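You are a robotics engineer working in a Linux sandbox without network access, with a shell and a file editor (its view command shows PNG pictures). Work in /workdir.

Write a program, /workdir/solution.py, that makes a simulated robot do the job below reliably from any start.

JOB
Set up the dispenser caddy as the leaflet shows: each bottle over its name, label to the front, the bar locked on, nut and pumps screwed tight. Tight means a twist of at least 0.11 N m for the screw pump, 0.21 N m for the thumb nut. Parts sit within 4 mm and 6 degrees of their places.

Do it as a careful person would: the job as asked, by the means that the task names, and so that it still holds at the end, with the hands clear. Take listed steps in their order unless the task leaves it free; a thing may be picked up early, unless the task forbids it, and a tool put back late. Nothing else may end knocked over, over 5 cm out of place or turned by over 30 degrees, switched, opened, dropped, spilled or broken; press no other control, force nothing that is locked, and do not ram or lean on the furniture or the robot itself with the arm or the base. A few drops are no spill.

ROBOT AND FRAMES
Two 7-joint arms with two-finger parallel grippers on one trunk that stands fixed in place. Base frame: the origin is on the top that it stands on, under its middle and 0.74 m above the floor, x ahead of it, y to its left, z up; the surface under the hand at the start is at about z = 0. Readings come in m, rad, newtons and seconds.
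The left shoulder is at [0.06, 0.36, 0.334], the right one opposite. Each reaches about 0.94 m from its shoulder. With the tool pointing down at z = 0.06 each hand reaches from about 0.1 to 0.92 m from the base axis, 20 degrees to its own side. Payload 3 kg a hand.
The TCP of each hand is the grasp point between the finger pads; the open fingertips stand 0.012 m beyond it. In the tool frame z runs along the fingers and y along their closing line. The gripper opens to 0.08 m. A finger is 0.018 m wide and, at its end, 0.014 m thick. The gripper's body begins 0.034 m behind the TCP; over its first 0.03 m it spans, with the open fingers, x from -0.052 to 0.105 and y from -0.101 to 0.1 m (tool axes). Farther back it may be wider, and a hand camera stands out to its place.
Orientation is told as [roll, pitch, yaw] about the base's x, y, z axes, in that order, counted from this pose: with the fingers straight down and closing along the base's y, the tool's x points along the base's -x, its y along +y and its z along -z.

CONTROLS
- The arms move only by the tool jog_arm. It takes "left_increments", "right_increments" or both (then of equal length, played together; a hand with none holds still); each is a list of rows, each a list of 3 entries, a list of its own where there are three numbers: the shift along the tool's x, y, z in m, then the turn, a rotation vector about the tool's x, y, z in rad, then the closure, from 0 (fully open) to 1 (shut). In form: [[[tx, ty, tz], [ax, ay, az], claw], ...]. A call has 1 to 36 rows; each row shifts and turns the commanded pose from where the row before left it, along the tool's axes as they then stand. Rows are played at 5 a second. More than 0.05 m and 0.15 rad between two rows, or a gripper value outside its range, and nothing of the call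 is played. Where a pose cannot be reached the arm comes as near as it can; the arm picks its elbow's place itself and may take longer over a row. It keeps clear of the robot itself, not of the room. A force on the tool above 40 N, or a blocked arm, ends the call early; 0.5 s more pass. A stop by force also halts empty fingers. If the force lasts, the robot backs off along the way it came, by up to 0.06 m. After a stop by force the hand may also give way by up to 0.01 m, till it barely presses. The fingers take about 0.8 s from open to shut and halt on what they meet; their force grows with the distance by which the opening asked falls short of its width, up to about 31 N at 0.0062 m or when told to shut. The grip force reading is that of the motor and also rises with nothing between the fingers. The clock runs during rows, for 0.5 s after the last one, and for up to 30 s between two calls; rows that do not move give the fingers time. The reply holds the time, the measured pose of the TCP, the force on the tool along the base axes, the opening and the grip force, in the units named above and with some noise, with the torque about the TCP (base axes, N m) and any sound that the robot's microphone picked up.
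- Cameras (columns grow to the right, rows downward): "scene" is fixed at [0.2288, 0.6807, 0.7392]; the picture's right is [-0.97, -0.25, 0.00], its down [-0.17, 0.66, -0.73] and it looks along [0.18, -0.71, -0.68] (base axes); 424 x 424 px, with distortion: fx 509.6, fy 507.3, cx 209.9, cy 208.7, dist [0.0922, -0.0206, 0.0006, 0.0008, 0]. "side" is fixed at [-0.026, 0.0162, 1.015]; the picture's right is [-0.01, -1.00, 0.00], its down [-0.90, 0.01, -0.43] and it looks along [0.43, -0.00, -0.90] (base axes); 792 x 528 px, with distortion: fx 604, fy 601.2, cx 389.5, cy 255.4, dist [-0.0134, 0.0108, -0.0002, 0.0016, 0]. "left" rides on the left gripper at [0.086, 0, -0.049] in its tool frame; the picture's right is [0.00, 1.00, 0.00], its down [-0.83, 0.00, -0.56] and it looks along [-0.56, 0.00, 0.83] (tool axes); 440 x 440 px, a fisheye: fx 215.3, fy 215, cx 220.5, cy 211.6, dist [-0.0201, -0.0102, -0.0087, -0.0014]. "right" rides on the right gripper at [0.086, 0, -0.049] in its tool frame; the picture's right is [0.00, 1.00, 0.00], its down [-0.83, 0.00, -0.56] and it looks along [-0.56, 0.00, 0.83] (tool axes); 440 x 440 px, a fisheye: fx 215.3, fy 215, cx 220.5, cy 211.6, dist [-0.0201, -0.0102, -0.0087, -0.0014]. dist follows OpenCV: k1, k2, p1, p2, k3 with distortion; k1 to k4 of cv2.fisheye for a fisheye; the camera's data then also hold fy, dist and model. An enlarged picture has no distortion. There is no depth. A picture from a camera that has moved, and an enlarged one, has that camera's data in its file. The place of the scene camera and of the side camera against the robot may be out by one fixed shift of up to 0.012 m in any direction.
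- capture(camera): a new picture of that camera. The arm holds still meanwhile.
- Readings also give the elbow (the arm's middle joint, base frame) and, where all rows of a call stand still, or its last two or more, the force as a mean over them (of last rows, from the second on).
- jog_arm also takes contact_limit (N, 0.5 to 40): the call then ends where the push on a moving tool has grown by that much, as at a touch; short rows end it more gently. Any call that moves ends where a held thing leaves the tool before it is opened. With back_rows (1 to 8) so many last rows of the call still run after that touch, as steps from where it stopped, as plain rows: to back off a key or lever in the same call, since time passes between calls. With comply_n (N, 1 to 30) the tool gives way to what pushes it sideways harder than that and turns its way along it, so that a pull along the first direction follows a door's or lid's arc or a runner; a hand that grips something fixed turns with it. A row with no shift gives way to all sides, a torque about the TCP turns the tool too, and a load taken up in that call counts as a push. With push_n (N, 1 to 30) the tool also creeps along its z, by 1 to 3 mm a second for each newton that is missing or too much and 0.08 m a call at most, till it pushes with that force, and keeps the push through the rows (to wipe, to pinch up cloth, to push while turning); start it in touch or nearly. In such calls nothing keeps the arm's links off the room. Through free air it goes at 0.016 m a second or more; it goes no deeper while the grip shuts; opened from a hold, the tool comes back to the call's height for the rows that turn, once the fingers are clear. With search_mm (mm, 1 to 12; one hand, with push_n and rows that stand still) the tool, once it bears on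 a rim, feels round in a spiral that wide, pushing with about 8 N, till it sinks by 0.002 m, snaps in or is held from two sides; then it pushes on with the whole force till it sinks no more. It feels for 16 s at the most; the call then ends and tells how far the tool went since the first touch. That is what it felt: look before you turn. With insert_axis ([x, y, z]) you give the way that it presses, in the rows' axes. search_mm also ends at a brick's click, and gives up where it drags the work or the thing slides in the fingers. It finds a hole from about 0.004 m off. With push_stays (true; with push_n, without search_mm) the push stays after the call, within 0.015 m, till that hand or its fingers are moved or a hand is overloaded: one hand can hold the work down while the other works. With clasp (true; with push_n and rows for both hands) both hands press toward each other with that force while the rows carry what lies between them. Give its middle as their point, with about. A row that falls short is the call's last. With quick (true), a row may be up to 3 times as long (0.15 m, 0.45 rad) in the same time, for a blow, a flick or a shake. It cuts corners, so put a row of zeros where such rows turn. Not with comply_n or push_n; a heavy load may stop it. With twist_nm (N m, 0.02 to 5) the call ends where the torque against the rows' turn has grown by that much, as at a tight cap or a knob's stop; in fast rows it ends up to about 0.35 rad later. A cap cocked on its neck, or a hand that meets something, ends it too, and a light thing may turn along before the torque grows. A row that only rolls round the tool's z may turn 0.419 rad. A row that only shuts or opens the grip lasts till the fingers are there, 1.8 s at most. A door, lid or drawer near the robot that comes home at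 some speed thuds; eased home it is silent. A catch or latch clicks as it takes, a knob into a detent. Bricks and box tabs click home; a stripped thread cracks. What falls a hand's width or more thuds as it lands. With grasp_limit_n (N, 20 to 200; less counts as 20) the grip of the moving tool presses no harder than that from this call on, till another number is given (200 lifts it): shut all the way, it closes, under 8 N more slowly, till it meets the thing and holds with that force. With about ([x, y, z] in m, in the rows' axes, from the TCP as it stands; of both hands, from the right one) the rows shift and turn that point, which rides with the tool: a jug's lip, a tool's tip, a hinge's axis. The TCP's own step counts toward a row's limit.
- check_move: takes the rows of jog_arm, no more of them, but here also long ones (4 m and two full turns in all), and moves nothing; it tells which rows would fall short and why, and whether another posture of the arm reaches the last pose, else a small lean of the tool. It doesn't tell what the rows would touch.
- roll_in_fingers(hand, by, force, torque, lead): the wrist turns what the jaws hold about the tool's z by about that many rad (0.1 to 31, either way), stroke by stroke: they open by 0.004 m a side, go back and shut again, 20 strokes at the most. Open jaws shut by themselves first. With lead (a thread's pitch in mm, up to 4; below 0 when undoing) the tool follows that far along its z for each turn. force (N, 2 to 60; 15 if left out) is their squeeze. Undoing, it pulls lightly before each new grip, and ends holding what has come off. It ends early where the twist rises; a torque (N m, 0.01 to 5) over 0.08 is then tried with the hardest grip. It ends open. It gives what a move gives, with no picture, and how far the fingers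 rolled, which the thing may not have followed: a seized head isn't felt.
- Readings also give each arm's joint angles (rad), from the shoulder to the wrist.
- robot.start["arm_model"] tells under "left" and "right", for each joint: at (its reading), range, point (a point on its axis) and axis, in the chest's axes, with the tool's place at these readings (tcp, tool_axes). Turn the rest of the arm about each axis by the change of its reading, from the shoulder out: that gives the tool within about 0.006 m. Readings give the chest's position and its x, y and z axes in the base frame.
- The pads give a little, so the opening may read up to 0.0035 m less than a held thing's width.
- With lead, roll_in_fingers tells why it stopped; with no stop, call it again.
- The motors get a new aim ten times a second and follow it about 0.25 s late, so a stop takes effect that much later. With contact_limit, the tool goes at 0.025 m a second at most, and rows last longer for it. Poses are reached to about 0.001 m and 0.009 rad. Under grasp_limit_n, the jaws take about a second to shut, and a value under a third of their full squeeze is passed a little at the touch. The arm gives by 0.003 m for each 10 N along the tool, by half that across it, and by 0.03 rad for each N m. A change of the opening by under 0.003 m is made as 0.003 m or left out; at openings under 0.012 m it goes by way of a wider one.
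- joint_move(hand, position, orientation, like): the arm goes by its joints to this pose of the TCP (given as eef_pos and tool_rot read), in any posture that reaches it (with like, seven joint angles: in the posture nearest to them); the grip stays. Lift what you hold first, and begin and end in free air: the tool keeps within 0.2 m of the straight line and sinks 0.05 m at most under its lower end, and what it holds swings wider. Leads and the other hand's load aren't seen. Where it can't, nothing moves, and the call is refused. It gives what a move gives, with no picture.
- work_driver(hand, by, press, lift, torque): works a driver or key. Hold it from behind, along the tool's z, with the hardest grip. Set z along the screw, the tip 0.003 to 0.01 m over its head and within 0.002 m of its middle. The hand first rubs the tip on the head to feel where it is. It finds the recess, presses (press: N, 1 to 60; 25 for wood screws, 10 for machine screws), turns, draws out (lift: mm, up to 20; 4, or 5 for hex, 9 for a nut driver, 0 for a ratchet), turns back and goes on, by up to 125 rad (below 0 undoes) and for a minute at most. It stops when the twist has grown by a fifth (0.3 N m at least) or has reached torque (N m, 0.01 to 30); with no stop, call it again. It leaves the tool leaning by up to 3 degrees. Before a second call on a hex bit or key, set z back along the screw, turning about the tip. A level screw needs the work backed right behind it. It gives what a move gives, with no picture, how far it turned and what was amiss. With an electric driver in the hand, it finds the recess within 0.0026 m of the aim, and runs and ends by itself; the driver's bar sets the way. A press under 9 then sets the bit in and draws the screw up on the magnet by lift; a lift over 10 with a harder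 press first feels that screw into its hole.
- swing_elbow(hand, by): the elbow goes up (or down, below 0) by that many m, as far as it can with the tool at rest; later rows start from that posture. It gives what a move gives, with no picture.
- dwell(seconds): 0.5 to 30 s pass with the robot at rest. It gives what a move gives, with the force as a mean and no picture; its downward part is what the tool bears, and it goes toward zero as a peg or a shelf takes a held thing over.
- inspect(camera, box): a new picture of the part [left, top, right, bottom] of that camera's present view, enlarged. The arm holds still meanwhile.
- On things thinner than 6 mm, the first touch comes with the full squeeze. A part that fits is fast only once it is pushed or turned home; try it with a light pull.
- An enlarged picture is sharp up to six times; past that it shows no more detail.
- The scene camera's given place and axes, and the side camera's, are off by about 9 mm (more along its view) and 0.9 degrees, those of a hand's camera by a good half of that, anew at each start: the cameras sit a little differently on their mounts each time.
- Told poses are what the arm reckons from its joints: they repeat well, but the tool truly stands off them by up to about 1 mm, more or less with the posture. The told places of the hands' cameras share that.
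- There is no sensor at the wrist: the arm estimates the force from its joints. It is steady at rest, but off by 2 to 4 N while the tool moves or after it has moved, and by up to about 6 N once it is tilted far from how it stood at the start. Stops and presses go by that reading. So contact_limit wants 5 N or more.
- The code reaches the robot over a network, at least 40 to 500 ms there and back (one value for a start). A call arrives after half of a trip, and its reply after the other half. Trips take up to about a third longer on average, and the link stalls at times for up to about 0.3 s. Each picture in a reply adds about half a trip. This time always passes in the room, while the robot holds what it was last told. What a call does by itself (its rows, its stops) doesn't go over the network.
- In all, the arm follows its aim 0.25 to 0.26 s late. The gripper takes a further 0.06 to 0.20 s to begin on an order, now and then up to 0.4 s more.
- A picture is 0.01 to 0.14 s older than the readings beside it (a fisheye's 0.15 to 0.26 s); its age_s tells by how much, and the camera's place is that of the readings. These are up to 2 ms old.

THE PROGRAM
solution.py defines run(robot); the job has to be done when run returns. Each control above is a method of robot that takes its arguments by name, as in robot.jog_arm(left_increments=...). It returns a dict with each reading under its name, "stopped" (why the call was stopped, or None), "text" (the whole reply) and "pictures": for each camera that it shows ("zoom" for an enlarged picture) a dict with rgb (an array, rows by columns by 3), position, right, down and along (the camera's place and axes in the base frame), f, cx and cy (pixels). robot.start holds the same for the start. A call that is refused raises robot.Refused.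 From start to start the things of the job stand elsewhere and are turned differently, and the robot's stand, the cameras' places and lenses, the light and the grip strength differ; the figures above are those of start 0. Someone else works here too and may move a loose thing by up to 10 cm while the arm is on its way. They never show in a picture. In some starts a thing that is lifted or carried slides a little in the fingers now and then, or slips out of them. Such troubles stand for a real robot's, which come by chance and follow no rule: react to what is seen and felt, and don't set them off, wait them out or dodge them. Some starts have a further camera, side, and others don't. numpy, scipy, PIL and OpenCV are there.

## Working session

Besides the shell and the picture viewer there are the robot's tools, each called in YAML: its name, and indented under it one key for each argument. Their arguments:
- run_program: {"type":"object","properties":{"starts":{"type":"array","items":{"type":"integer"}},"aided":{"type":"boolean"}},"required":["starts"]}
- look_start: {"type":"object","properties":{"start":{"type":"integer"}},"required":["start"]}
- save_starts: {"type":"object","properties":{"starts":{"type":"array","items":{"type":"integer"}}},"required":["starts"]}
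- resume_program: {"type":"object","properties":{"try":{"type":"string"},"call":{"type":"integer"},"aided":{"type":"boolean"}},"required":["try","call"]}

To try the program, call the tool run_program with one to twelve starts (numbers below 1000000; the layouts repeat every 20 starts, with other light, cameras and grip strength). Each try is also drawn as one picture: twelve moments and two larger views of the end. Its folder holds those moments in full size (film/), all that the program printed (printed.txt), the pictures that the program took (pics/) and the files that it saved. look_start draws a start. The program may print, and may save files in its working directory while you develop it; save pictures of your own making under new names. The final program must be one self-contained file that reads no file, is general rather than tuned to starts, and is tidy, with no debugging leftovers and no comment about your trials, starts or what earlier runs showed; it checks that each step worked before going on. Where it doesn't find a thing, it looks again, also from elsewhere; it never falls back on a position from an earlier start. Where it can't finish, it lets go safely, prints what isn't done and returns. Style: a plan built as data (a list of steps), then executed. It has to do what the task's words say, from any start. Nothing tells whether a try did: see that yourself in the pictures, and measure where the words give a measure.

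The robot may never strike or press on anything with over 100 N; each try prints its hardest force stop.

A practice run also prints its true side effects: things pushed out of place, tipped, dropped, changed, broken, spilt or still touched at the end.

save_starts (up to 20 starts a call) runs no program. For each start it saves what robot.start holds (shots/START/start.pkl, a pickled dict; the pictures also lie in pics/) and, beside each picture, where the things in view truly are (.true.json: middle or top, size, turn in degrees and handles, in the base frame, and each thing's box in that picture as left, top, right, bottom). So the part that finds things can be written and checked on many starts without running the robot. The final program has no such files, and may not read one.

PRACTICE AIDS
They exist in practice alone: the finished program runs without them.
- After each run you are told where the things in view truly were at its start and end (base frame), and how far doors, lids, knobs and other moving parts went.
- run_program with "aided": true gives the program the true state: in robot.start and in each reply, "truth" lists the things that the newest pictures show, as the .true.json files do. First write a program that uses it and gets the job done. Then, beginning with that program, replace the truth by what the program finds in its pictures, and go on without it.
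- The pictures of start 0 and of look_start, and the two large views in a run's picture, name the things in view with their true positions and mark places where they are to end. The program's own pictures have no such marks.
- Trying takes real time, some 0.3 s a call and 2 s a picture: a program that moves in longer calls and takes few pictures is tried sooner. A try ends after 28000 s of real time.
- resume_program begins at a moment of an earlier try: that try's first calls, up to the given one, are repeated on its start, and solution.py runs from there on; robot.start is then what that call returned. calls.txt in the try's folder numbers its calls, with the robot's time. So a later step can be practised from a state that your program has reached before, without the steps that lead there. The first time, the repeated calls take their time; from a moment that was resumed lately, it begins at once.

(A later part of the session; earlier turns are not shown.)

run_program:
  starts: [136,139,140,141,142,144,147,150,154,157,158,167]
  aided: true

```text
start 136: the program ran to its end; ended at 2197 s after 1363 calls; force stops 0; side effects: none; picture: runs/056_start136/film.png
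truly, at the start (base frame, m): dispenser caddy middle [0.376, 0.046, 0.059], turned 98.0 degrees; shampoo bottle middle [0.266, 0.395, 0.056], turned 161.0 degrees; conditioner bottle middle [0.324, 0.276, 0.056], turned -44.0 degrees; body wash bottle middle [0.446, 0.233, 0.056], turned -85.0 degrees; locking bar middle [0.226, 0.115, 0.015], turned -81.0 degrees; screw pump middle [0.374, -0.222, 0.076], turned -71.0 degrees; screw pump middle [0.404, -0.28, 0.076], turned -63.0 degrees; screw pump middle [0.472, -0.403, 0.011], turned -77.0 degrees; thumb nut middle [0.268, -0.119, 0.011], turned -107.0 degrees; leaflet middle [0.597, 0.093, 0.133], turned -86.0 degrees; pump stand middle [0.412, -0.275, 0.047], turned -63.0 degrees; bar rest middle [0.226, 0.109, 0.006], turned -81.0 degrees
truly, at the end (base frame, m): dispenser caddy middle [0.375, 0.046, 0.059], turned 98.0 degrees; shampoo bottle middle [0.389, -0.049, 0.064], turned 96.0 degrees; conditioner bottle middle [0.379, 0.021, 0.064], turned 96.0 degrees; body wash bottle middle [0.369, 0.09, 0.064], turned 96.0 degrees; locking bar middle [0.375, 0.05, 0.101], turned 98.0 degrees; screw pump middle [0.388, 0.022, 0.09], turned 99.0 degrees; screw pump middle [0.398, -0.047, 0.09], turned 98.0 degrees; screw pump middle [0.378, 0.092, 0.09], turned 100.0 degrees; thumb nut middle [0.359, 0.157, 0.115], turned -176.0 degrees
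299 trouble: the bar has slipped
346 trouble: the bar has slipped

start 139: the program ran to its end; ended at 2239 s after 1432 calls; force stops 0; side effects: none; picture: runs/056_start139/film.png
truly, at the start (base frame, m): dispenser caddy middle [0.35, -0.019, 0.059], turned -111.0 degrees; shampoo bottle middle [0.265, 0.422, 0.056], turned 102.0 degrees; conditioner bottle middle [0.158, 0.201, 0.056], turned -71.0 degrees; body wash bottle middle [0.393, 0.194, 0.056], turned -122.0 degrees; locking bar middle [0.165, -0.014, 0.015], turned -61.0 degrees; screw pump middle [0.327, -0.256, 0.076], turned -83.0 degrees; screw pump middle [0.344, -0.319, 0.076], turned -75.0 degrees; screw pump middle [0.371, -0.416, 0.011], turned 63.0 degrees; thumb nut middle [0.211, -0.263, 0.011], turned -102.0 degrees; leaflet middle [0.572, 0.0, 0.133], turned -90.0 degrees; pump stand middle [0.353, -0.316, 0.047], turned -75.0 degrees
truly, at the end (base frame, m): dispenser caddy middle [0.349, -0.019, 0.059], turned -112.0 degrees; shampoo bottle middle [0.384, 0.07, 0.064], turned -114.0 degrees; conditioner bottle middle [0.359, 0.005, 0.064], turned -114.0 degrees; body wash bottle middle [0.333, -0.06, 0.064], turned -114.0 degrees; locking bar middle [0.348, -0.022, 0.101], turned -112.0 degrees; screw pump middle [0.35, 0.008, 0.09], turned -110.0 degrees; screw pump middle [0.376, 0.074, 0.09], turned -111.0 degrees; screw pump middle [0.325, -0.056, 0.09], turned -113.0 degrees; thumb nut middle [0.308, -0.123, 0.115], turned -167.0 degrees
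409 trouble: the nut has slipped

start 140: the program ran to its end; ended at 2745 s after 1361 calls; force stops 0; side effects: none; picture: runs/056_start140/film.png
truly, at the start (base frame, m): dispenser caddy middle [0.432, 0.071, 0.059], turned -83.0 degrees; shampoo bottle middle [0.422, 0.335, 0.056], turned 16.0 degrees; conditioner bottle middle [0.237, 0.285, 0.056], turned -98.0 degrees; body wash bottle middle [0.419, 0.258, 0.056], turned -114.0 degrees; locking bar middle [0.302, 0.086, 0.015], turned -88.0 degrees; screw pump middle [0.405, -0.15, 0.021], turned 19.0 degrees; screw pump middle [0.428, -0.246, 0.076], turned -84.0 degrees; screw pump middle [0.457, -0.35, 0.011], turned 69.0 degrees; thumb nut middle [0.253, -0.116, 0.011], turned -94.0 degrees; pump stand middle [0.437, -0.245, 0.047], turned -84.0 degrees; leaflet middle [0.617, 0.033, 0.133], turned -91.0 degrees
truly, at the end (base frame, m): dispenser caddy middle [0.433, 0.07, 0.059], turned -82.0 degrees; shampoo bottle middle [0.419, 0.165, 0.064], turned -84.0 degrees; conditioner bottle middle [0.429, 0.096, 0.064], turned -84.0 degrees; body wash bottle middle [0.439, 0.026, 0.064], turned -84.0 degrees; locking bar middle [0.434, 0.066, 0.101], turned -82.0 degrees; screw pump middle [0.42, 0.094, 0.09], turned -79.0 degrees; screw pump middle [0.41, 0.163, 0.09], turned -81.0 degrees; screw pump middle [0.43, 0.025, 0.09], turned -82.0 degrees; thumb nut middle [0.449, -0.041, 0.115], turned -102.0 degrees

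start 141: the program ran to its end; ended at 2494 s after 1389 calls; force stops 0; side effects: none; picture: runs/056_start141/film.png
truly, at the start (base frame, m): dispenser caddy middle [0.357, 0.076, 0.059], turned -84.0 degrees; shampoo bottle middle [0.23, 0.44, 0.056], turned 95.0 degrees; conditioner bottle middle [0.205, 0.284, 0.056], turned -25.0 degrees; body wash bottle middle [0.372, 0.269, 0.056], turned -107.0 degrees; locking bar middle [0.26, 0.023, 0.015], turned -96.0 degrees; screw pump middle [0.434, -0.148, 0.076], turned -122.0 degrees; screw pump middle [0.407, -0.208, 0.076], turned -114.0 degrees; screw pump middle [0.368, -0.369, 0.011], turned -81.0 degrees; thumb nut middle [0.192, -0.057, 0.011], turned -75.0 degrees; leaflet middle [0.612, 0.164, 0.133], turned -82.0 degrees; pump stand middle [0.415, -0.211, 0.047], turned -114.0 degrees
truly, at the end (base frame, m): dispenser caddy middle [0.359, 0.075, 0.059], turned -84.0 degrees; shampoo bottle middle [0.348, 0.17, 0.064], turned -86.0 degrees; conditioner bottle middle [0.356, 0.101, 0.064], turned -86.0 degrees; body wash bottle middle [0.363, 0.031, 0.064], turned -86.0 degrees; locking bar middle [0.359, 0.072, 0.101], turned -84.0 degrees; screw pump middle [0.339, 0.169, 0.09], turned -83.0 degrees; screw pump middle [0.347, 0.1, 0.09], turned -84.0 degrees; screw pump middle [0.354, 0.031, 0.09], turned -88.0 degrees; thumb nut middle [0.37, -0.036, 0.115], turned 61.0 degrees

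start 142: the program ran to its end; ended at 2340 s after 1292 calls; force stops 0; side effects: none; picture: runs/056_start142/film.png
truly, at the start (base frame, m): dispenser caddy middle [0.432, 0.065, 0.059], turned -101.0 degrees; shampoo bottle middle [0.244, 0.395, 0.056], turned -9.0 degrees; conditioner bottle middle [0.159, 0.254, 0.056], turned 132.0 degrees; body wash bottle middle [0.332, 0.253, 0.056], turned -97.0 degrees; locking bar middle [0.262, 0.017, 0.015], turned -77.0 degrees; screw pump middle [0.367, -0.148, 0.076], turned -94.0 degrees; screw pump middle [0.372, -0.213, 0.076], turned -86.0 degrees; screw pump middle [0.393, -0.402, 0.011], turned -5.0 degrees; thumb nut middle [0.259, -0.174, 0.011], turned -114.0 degrees; leaflet middle [0.643, 0.074, 0.133], turned -89.0 degrees; pump stand middle [0.381, -0.213, 0.047], turned -86.0 degrees; bar rest middle [0.264, 0.011, 0.006], turned -77.0 degrees
truly, at the end (base frame, m): dispenser caddy middle [0.43, 0.059, 0.059], turned -102.0 degrees; shampoo bottle middle [0.45, 0.153, 0.064], turned -104.0 degrees; conditioner bottle middle [0.435, 0.085, 0.064], turned -104.0 degrees; body wash bottle middle [0.42, 0.016, 0.064], turned -104.0 degrees; locking bar middle [0.429, 0.056, 0.101], turned -103.0 degrees; screw pump middle [0.441, 0.155, 0.09], turned -102.0 degrees; screw pump middle [0.426, 0.086, 0.09], turned -102.0 degrees; screw pump middle [0.412, 0.018, 0.09], turned -105.0 degrees; thumb nut middle [0.406, -0.05, 0.115], turned 78.0 degrees

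start 144: the program ran to its end; ended at 2125 s after 1350 calls; force stops 0; side effects: none; picture: runs/056_start144/film.png
truly, at the start (base frame, m): dispenser caddy middle [0.327, 0.064, 0.059], turned -77.0 degrees; shampoo bottle middle [0.223, 0.414, 0.056], turned -128.0 degrees; conditioner bottle middle [0.262, 0.285, 0.056], turned -91.0 degrees; body wash bottle middle [0.342, 0.247, 0.056], turned -95.0 degrees; locking bar middle [0.18, 0.123, 0.015], turned -85.0 degrees; screw pump middle [0.353, -0.143, 0.076], turned -84.0 degrees; screw pump middle [0.369, -0.206, 0.076], turned -76.0 degrees; screw pump middle [0.41, -0.356, 0.011], turned -95.0 degrees; thumb nut middle [0.225, -0.077, 0.011], turned -9.0 degrees; leaflet middle [0.515, 0.129, 0.133], turned -88.0 degrees; pump stand middle [0.378, -0.204, 0.047], turned -76.0 degrees
truly, at the end (base frame, m): dispenser caddy middle [0.326, 0.063, 0.059], turned -77.0 degrees; shampoo bottle middle [0.305, 0.157, 0.064], turned -79.0 degrees; conditioner bottle middle [0.321, 0.089, 0.064], turned -79.0 degrees; body wash bottle middle [0.336, 0.021, 0.064], turned -79.0 degrees; locking bar middle [0.327, 0.061, 0.101], turned -77.0 degrees; screw pump middle [0.312, 0.087, 0.09], turned -77.0 degrees; screw pump middle [0.296, 0.155, 0.09], turned -78.0 degrees; screw pump middle [0.327, 0.019, 0.09], turned -77.0 degrees; thumb nut middle [0.351, -0.046, 0.115], turned 70.0 degrees

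start 147: the program ran to its end; ended at 2295 s after 1371 calls; force stops 0; side effects: none; picture: runs/056_start147/film.png
truly, at the start (base frame, m): dispenser caddy middle [0.34, -0.054, 0.059], turned -82.0 degrees; shampoo bottle middle [0.271, 0.279, 0.056], turned -65.0 degrees; conditioner bottle middle [0.122, 0.123, 0.056], turned -106.0 degrees; body wash bottle middle [0.215, 0.12, 0.056], turned 3.0 degrees; locking bar middle [0.133, -0.106, 0.015], turned -118.0 degrees; screw pump middle [0.256, -0.292, 0.076], turned -98.0 degrees; screw pump middle [0.256, -0.357, 0.076], turned -90.0 degrees; screw pump middle [0.24, -0.51, 0.011], turned -125.0 degrees; thumb nut middle [0.241, -0.218, 0.011], turned -72.0 degrees; leaflet middle [0.529, -0.035, 0.133], turned -94.0 degrees; pump stand middle [0.265, -0.357, 0.047], turned -90.0 degrees
truly, at the end (base frame, m): dispenser caddy middle [0.345, -0.144, 0.059], turned -80.0 degrees; shampoo bottle middle [0.329, -0.049, 0.064], turned -82.0 degrees; conditioner bottle middle [0.34, -0.118, 0.064], turned -83.0 degrees; body wash bottle middle [0.352, -0.187, 0.064], turned -82.0 degrees; locking bar middle [0.346, -0.146, 0.101], turned -80.0 degrees; screw pump middle [0.32, -0.051, 0.09], turned -78.0 degrees; screw pump middle [0.331, -0.12, 0.09], turned -79.0 degrees; screw pump middle [0.343, -0.188, 0.09], turned -82.0 degrees; thumb nut middle [0.363, -0.254, 0.115], turned -122.0 degrees
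53 trouble: the views of the right camera do not agree

start 150: the program ran to its end; ended at 2220 s after 1429 calls; force stops 0; side effects: none; picture: runs/056_start150/film.png
truly, at the start (base frame, m): dispenser caddy middle [0.362, 0.131, 0.059], turned 121.0 degrees; shampoo bottle middle [0.247, 0.591, 0.056], turned 124.0 degrees; conditioner bottle middle [0.246, 0.361, 0.056], turned -87.0 degrees; body wash bottle middle [0.408, 0.308, 0.056], turned -174.0 degrees; locking bar middle [0.166, 0.164, 0.015], turned -77.0 degrees; screw pump middle [0.317, -0.083, 0.076], turned -77.0 degrees; screw pump middle [0.34, -0.144, 0.076], turned -69.0 degrees; screw pump middle [0.388, -0.264, 0.011], turned 66.0 degrees; thumb nut middle [0.213, -0.015, 0.011], turned -70.0 degrees; leaflet middle [0.587, 0.228, 0.133], turned -87.0 degrees; pump stand middle [0.348, -0.14, 0.047], turned -69.0 degrees; bar rest middle [0.167, 0.158, 0.006], turned -77.0 degrees
truly, at the end (base frame, m): dispenser caddy middle [0.361, 0.129, 0.059], turned 122.0 degrees; shampoo bottle middle [0.411, 0.047, 0.064], turned 120.0 degrees; conditioner bottle middle [0.374, 0.106, 0.064], turned 119.0 degrees; body wash bottle middle [0.338, 0.166, 0.064], turned 119.0 degrees; locking bar middle [0.36, 0.131, 0.101], turned 121.0 degrees; screw pump middle [0.382, 0.111, 0.09], turned 123.0 degrees; screw pump middle [0.419, 0.052, 0.09], turned 123.0 degrees; screw pump middle [0.345, 0.171, 0.09], turned 123.0 degrees; thumb nut middle [0.302, 0.224, 0.115], turned -118.0 degrees
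424 trouble: the bar is not where it was

start 154: the program ran to its end; ended at 2204 s after 1258 calls; force stops 0; side effects: none; picture: runs/056_start154/film.png
truly, at the start (base frame, m): dispenser caddy middle [0.385, 0.04, 0.059], turned -87.0 degrees; shampoo bottle middle [0.404, 0.334, 0.056], turned 159.0 degrees; conditioner bottle middle [0.312, 0.241, 0.056], turned -94.0 degrees; body wash bottle middle [0.461, 0.234, 0.056], turned 137.0 degrees; locking bar middle [0.246, 0.017, 0.015], turned -105.0 degrees; screw pump middle [0.389, -0.214, 0.076], turned -86.0 degrees; screw pump middle [0.403, -0.277, 0.076], turned -78.0 degrees; screw pump middle [0.443, -0.376, 0.013], turned 108.0 degrees; thumb nut middle [0.261, -0.146, 0.011], turned -90.0 degrees; leaflet middle [0.627, 0.096, 0.133], turned -85.0 degrees; pump stand middle [0.412, -0.276, 0.047], turned -78.0 degrees
truly, at the end (base frame, m): dispenser caddy middle [0.384, 0.039, 0.059], turned -87.0 degrees; shampoo bottle middle [0.379, 0.135, 0.064], turned -89.0 degrees; conditioner bottle middle [0.383, 0.065, 0.064], turned -89.0 degrees; body wash bottle middle [0.386, -0.005, 0.064], turned -89.0 degrees; locking bar middle [0.384, 0.036, 0.101], turned -88.0 degrees; screw pump middle [0.37, 0.135, 0.09], turned -88.0 degrees; screw pump middle [0.374, 0.064, 0.09], turned -84.0 degrees; screw pump middle [0.377, -0.005, 0.09], turned -88.0 degrees; thumb nut middle [0.39, -0.073, 0.115], turned 21.0 degrees

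start 157: the program ran to its end; ended at 1928 s after 1237 calls; force stops 0; side effects: none; picture: runs/056_start157/film.png
truly, at the start (base frame, m): dispenser caddy middle [0.393, 0.112, 0.059], turned -109.0 degrees; shampoo bottle middle [0.226, 0.433, 0.056], turned 112.0 degrees; conditioner bottle middle [0.219, 0.324, 0.056], turned -34.0 degrees; body wash bottle middle [0.38, 0.308, 0.056], turned -57.0 degrees; locking bar middle [0.216, 0.104, 0.015], turned -87.0 degrees; screw pump middle [0.395, -0.114, 0.075], turned 164.0 degrees; screw pump middle [0.367, -0.218, 0.076], turned -99.0 degrees; screw pump middle [0.351, -0.34, 0.011], turned 14.0 degrees; thumb nut middle [0.267, -0.09, 0.011], turned 177.0 degrees; leaflet middle [0.634, 0.069, 0.133], turned -84.0 degrees; pump stand middle [0.376, -0.22, 0.047], turned -99.0 degrees
truly, at the end (base frame, m): dispenser caddy middle [0.393, 0.111, 0.059], turned -109.0 degrees; shampoo bottle middle [0.425, 0.201, 0.064], turned -111.0 degrees; conditioner bottle middle [0.402, 0.136, 0.064], turned -111.0 degrees; body wash bottle middle [0.379, 0.07, 0.064], turned -111.0 degrees; locking bar middle [0.393, 0.107, 0.101], turned -109.0 degrees; screw pump middle [0.393, 0.139, 0.09], turned -109.0 degrees; screw pump middle [0.416, 0.205, 0.09], turned -110.0 degrees; screw pump middle [0.37, 0.073, 0.09], turned -113.0 degrees; thumb nut middle [0.356, 0.005, 0.115], turned -163.0 degrees

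start 158: the program ran to its end; ended at 1959 s after 1187 calls; force stops 0; side effects: none; picture: runs/056_start158/film.png
truly, at the start (base frame, m): dispenser caddy middle [0.419, 0.016, 0.059], turned -105.0 degrees; shampoo bottle middle [0.432, 0.36, 0.056], turned -91.0 degrees; conditioner bottle middle [0.255, 0.238, 0.056], turned -69.0 degrees; body wash bottle middle [0.442, 0.254, 0.056], turned 15.0 degrees; locking bar middle [0.234, 0.008, 0.015], turned -82.0 degrees; screw pump middle [0.412, -0.209, 0.076], turned -75.0 degrees; screw pump middle [0.438, -0.269, 0.076], turned -67.0 degrees; screw pump middle [0.464, -0.329, 0.076], turned -59.0 degrees; thumb nut middle [0.298, -0.212, 0.011], turned -126.0 degrees; leaflet middle [0.622, 0.185, 0.133], turned -86.0 degrees; pump stand middle [0.446, -0.266, 0.047], turned -67.0 degrees
truly, at the end (base frame, m): dispenser caddy middle [0.419, 0.017, 0.059], turned -105.0 degrees; shampoo bottle middle [0.444, 0.109, 0.064], turned -107.0 degrees; conditioner bottle middle [0.426, 0.042, 0.064], turned -107.0 degrees; body wash bottle middle [0.408, -0.026, 0.064], turned -107.0 degrees; locking bar middle [0.419, 0.014, 0.101], turned -105.0 degrees; screw pump middle [0.417, 0.044, 0.09], turned -104.0 degrees; screw pump middle [0.435, 0.111, 0.09], turned -104.0 degrees; screw pump middle [0.399, -0.024, 0.09], turned -103.0 degrees; thumb nut middle [0.39, -0.092, 0.115], turned 1.0 degrees

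start 167: the program ran to its end; ended at 2453 s after 1444 calls; force stops 0; side effects: none; picture: runs/056_start167/film.png
truly, at the start (base frame, m): dispenser caddy middle [0.34, -0.054, 0.059], turned -82.0 degrees; shampoo bottle middle [0.271, 0.279, 0.056], turned -65.0 degrees; conditioner bottle middle [0.122, 0.123, 0.056], turned -106.0 degrees; body wash bottle middle [0.215, 0.12, 0.056], turned 3.0 degrees; locking bar middle [0.133, -0.106, 0.015], turned -118.0 degrees; screw pump middle [0.256, -0.292, 0.076], turned -98.0 degrees; screw pump middle [0.256, -0.357, 0.076], turned -90.0 degrees; screw pump middle [0.24, -0.51, 0.011], turned -125.0 degrees; thumb nut middle [0.241, -0.218, 0.011], turned -72.0 degrees; leaflet middle [0.529, -0.035, 0.133], turned -94.0 degrees; pump stand middle [0.265, -0.357, 0.047], turned -90.0 degrees
truly, at the end (base frame, m): dispenser caddy middle [0.341, -0.057, 0.059], turned -82.0 degrees; shampoo bottle middle [0.327, 0.038, 0.064], turned -84.0 degrees; conditioner bottle middle [0.337, -0.031, 0.064], turned -84.0 degrees; body wash bottle middle [0.348, -0.101, 0.064], turned -84.0 degrees; locking bar middle [0.342, -0.06, 0.101], turned -82.0 degrees; screw pump middle [0.318, 0.036, 0.09], turned -80.0 degrees; screw pump middle [0.328, -0.033, 0.09], turned -81.0 degrees; screw pump middle [0.339, -0.102, 0.09], turned -81.0 degrees; thumb nut middle [0.358, -0.168, 0.115], turned -153.0 degrees
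347 trouble: the bar has slipped
398 trouble: the bar has slipped
515 trouble: the nut has slipped
```

```bash
cd /workdir; for r in runs/056_*; do echo "== $r $(grep -c 'since the first touch' $r/log.txt) searches"; grep -E "since the first touch|SET .* False|NO PICK|DRAW|BUG|REFUSED|##.*trouble" $r/log.txt | sed 's/the \(left\|right\) tool went since the first touch//; s/stopped in row//' | cut -c1-200; done; awk -F'[][]' '{split($2,a," "); if ((a[1]>=385 && a[1]<=470)) print}' runs/056_start150/log.txt | grep -vE "check_move|stops so far" | cut -c1-170
```

```text
== runs/056_start136 0 searches
[ 299   482  907] ## trouble: the bar has slipped
[ 346   562 1005] ## trouble: the bar has slipped
== runs/056_start139 0 searches
[ 409   613 1095] ## trouble: the nut has slipped
[ 442   673 1194] NO PICK nut
[ 470   709 1298] NO PICK nut
[ 487   797 1343] DRAW left [ 0.18 -0.23  0.04] [-0.34 -0.19 -0.92] [-67. 163.   0.]
== runs/056_start140 0 searches
== runs/056_start141 0 searches
== runs/056_start142 0 searches
== runs/056_start144 0 searches
== runs/056_start147 1 searches
[  53   101  301] ## trouble: the views of the right camera do not agree
[ 190   352  761]    > jog_arm l [0.327, -0.0515, 0.0931] [-0.4, -3.3, 1.7] : [-0.0002, 0.0003, -0.0151] |  2 (left hand): it sank and bears again, or is held from two sides; the commanded pose is now
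[ 402   668 1118] NO PICK nut
== runs/056_start150 0 searches
[ 424   636  995] ## trouble: the bar is not where it was
== runs/056_start154 0 searches
== runs/056_start157 0 searches
== runs/056_start158 0 searches
== runs/056_start167 0 searches
[ 297   499  896] SET bar False z 51.7 on caddy
[ 347   583 1001] ## trouble: the bar has slipped
[ 398   672 1104] ## trouble: the bar has slipped
[ 515   865 1298] ## trouble: the nut has slipped
[ 549   928 1509] NO PICK nut
[ 395   596  960]  refit bar s0.8 m0.91 o0.91 d [-0.1 -1.3  0.1] [ 0.2  0.2 -0.3] [ 478.4 -403.4   25.4] y45 t0.4 err[ 0.4 -0.4 -0.6] dy-0 T0
[ 399   600  968]    > jog_arm r [0.482, -0.3971, 0.0148] [0.1, -2.7, -1.0] stopped in row 28 (right hand): CONTACT
[ 399   606  968] SET bar True z -1.0 on ('table', array([ 0.48, -0.4 ,  0.  ]), np.float64(1.0))
[ 415   627  988]  locate bar v2 s0.9 m0.92 o0.87 sc147 [ 477.1 -401.7   -1. ] y45 t0.1 err[-0.9  0.3 -1. ] dy-0 T0
[ 418   627  990] PICK bar right spot[ 6.   0.  13.5] z[ 0.  0. -1.] x[-1.  0.  0.] out [-0. -0. 30.]
[ 424   636  995]  refit bar s-1.0 m0.00 o0.01 d [-0.2  0.1  0. ] [-0.  -0.  -1.1] [ 476.9 -401.6   -1. ] y44 t0.1 err[ 58.9 -18.6  -1. ] dy-5 T0
[ 424   636  995] ## trouble: the bar is not where it was
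[ 444   663 1015]  confirm bar False s-0.4 m0.24 o0.15 [ 477.1 -401.7   -1. ] y45 t0.1 err[ 59.1 -18.7  -1. ] dy-4 T0
[ 444   663 1025]  locate bar v4 s0.7 m0.75 o0.72 sc85 [ 423.4 -374.6   -1.1] y-130 t0.1 err[ 5.4  8.4 -1.1] dy-179 T0
[ 454   687 1050]  locate bar v2 s0.9 m0.90 o0.87 sc114 [ 417.9 -383.4   -1.1] y49 t0.1 err[-0.1 -0.4 -1.1] dy0 T0
[ 457   687 1056] PICK bar right spot[ 6.   0.  13.5] z[ 0.  0. -1.] x[-1.  0.  0.] out [-0. -0. 30.]
[ 463   699 1062]  refit bar s0.9 m0.95 o0.91 d [-0.2 -0.6  0. ] [-0.  -0.  -0.3] [ 417.8 -384.    -1.1] y49 t0.1 err[-0.2 -1.  -1.1] dy0 T0
[ 464   699 1064]    > jog_arm r [0.4215, -0.3799, 0.0128] [0.5, -1.6, 1.8] stopped in row 17 (right hand): CONTACT
```

```bash
cd /workdir && awk -F'[][]' '{split($2,a," "); if ((a[1]>=270 && a[1]<=450)) print}' runs/056_start167/log.txt | grep -vE "check_move|stops so far" | cut -c1-175; echo; awk -F'[][]' '{split($2,a," "); if ((a[1]>=275 && a[1]<=400)) print}' runs/056_start136/log.txt | grep -E "PICK|SET|##|locate" | cut -c1-175
```

```text
[ 272   461  867]  locate bar v2 s0.9 m0.95 o0.86 sc103 [ 133.1 -106.7    9.8] y-118 t1.1 err[ 0.1 -0.6 -2.2] dy0 T0
[ 276   470  873] PICK bar left spot[ 3.5  0.  13.2] z[ 0.26  0.   -0.97] x[-0.97  0.   -0.26] out [-0.  0. 30.]
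[ 285   482  881]  refit bar s0.9 m0.95 o0.80 d [-1.  -0.2  0. ] [ 0.  -0.   0.3] [ 132.2 -106.9    9.8] y-117 t1.1 err[-0.9 -0.8 -2.2] dy1 T0
[ 297   499  895]  refit bar s0.9 m0.97 o0.77 d [-0.9 -0.1  1.9] [0.4 0.1 0.2] [281.4 -65.7 149.7] y-82 t0.5 err[-0.6 -0.7 -0.3] dy0 T1
[ 297   499  896]  refit caddy s0.3 m0.88 o0.73 d [-1.1  0.5  0. ] [0.  0.  0.6] [340.1 -54.2   0. ] y-81 t0.0 err[ 0.1 -0.2  1. ] dy1 T0
[ 297   499  896] SET bar False z 51.7 on caddy
[ 306   520  915] SET bar True z -2.0 on ('table', array([0.37, 0.46, 0.03]), np.float64(1.0))
[ 321   538  958]  locate bar v2 s0.9 m0.90 o0.81 sc113 [366.1 458.4   0. ] y0 t0.0 err[1.1 0.4 0. ] dy0 T0
[ 332   558  982]  locate bar v2 s0.9 m0.92 o0.78 sc115 [365.8 457.5   0. ] y0 t0.0 err[ 0.8 -0.5  0. ] dy0 T0
[ 335   558  986] PICK bar left spot[ 6.   0.  13.5] z[ 0.  0. -1.] x[-1.  0.  0.] out [ 0.  0. 30.]
[ 341   571  992]  refit bar s0.9 m0.96 o0.89 d [-0.5 -0.2  0. ] [ 0.   0.  -0.1] [365.3 457.3   0. ] y0 t0.0 err[ 0.3 -0.7  0. ] dy0 T0
[ 347   583 1001] ## trouble: the bar has slipped
[ 348   583 1002]    > dwell r [0.3601, -0.3601, 0.5601] [-0.9, 0.8, 0.2] heard: thud
[ 369   613 1055]  locate bar v4 s0.8 m0.85 o0.82 sc91 [361.2 464.8   0. ] y0 t0.0 err[-2.8 -0.2 -0. ] dy0 T0
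[ 382   646 1083]  locate bar v2 s0.8 m0.86 o0.65 sc102 [364.4 463.    0. ] y1 t0.0 err[ 0.4 -2.  -0. ] dy1 T0
[ 385   646 1089] PICK bar left spot[ 6.   0.  13.5] z[ 0.  0. -1.] x[-1.  0.  0.] out [ 0.  0. 30.]
[ 391   658 1094]  refit bar s0.9 m0.95 o0.90 d [0.1 1.5 0. ] [ 0.   0.  -0.2] [364.5 464.5   0. ] y0 t0.0 err[ 0.5 -0.5 -0. ] dy0 T0
[ 398   671 1104]    > joint_move l [0.3893, 0.3511, 0.1385] [0.6, 0.4, 1.8] heard: thud | stopped (left hand): the held thing left the tool; the commanded pose is now the mea
[ 398   672 1104] ## trouble: the bar has slipped
[ 419   704 1165]  locate bar v4 s0.8 m0.84 o0.80 sc108 [383.6 340.1   0. ] y-22 t0.0 err[-2.4 -0.9  0. ] dy1 T0
[ 434   736 1187]  locate bar v2 s0.8 m0.87 o0.75 sc109 [387.3 339.3   0. ] y-23 t0.0 err[ 1.3 -1.7  0. ] dy0 T0
[ 437   736 1189] PICK bar left spot[ 6.   0.  13.5] z[ 0.  0. -1.] x[-1.  0.  0.] out [ 0.  0. 30.]
[ 443   748 1194]  refit bar s0.9 m0.95 o0.90 d [-1.4  0.7  0. ] [0.  0.  0.6] [385.9 340.    0. ] y-22 t0.0 err[-0.1 -1.   0. ] dy1 T0

[ 280   438  866]  locate bar v2 s0.9 m0.94 o0.83 sc121 [226.3 114.5  12. ] y-82 t0.0 err[ 0.3 -0.5  0. ] dy-1 T0
[ 283   438  887] PICK bar left spot[ 6.   1.3 17.3] z[ 0.   -0.26 -0.97] x[ 0.   -0.97  0.26] out [ 0.  0. 30.]
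[ 299   482  907] ## trouble: the bar has slipped
[ 317   506  968]  locate bar v4 s0.7 m0.78 o0.83 sc76 [454.1 476.    0. ] y137 t0.0 err[-1.9  0.   0. ] dy-0 T0
[ 329   538  988]  locate bar v2 s0.9 m0.89 o0.84 sc113 [456.3 476.6   0. ] y137 t0.0 err[0.3 0.6 0. ] dy0 T0
[ 332   538  990] PICK bar left spot[ 6.   0.  13.5] z[ 0.  0. -1.] x[ 1. -0.  0.] out [ 0.  0. 30.]
[ 346   562 1005] ## trouble: the bar has slipped
[ 368   592 1080]  locate bar v4 s0.7 m0.79 o0.84 sc77 [455.  476.1   0. ] y136 t0.0 err[-2.   0.1 -0. ] dy-0 T0
[ 380   624 1107]  locate bar v2 s0.9 m0.89 o0.86 sc114 [457.  476.8   0. ] y136 t0.0 err[-0.   0.8 -0. ] dy0 T0
[ 383   624 1110] PICK bar left spot[ 6.   0.  13.5] z[ 0.  0. -1.] x[ 1. -0.  0.] out [ 0.  0. 30.]
```

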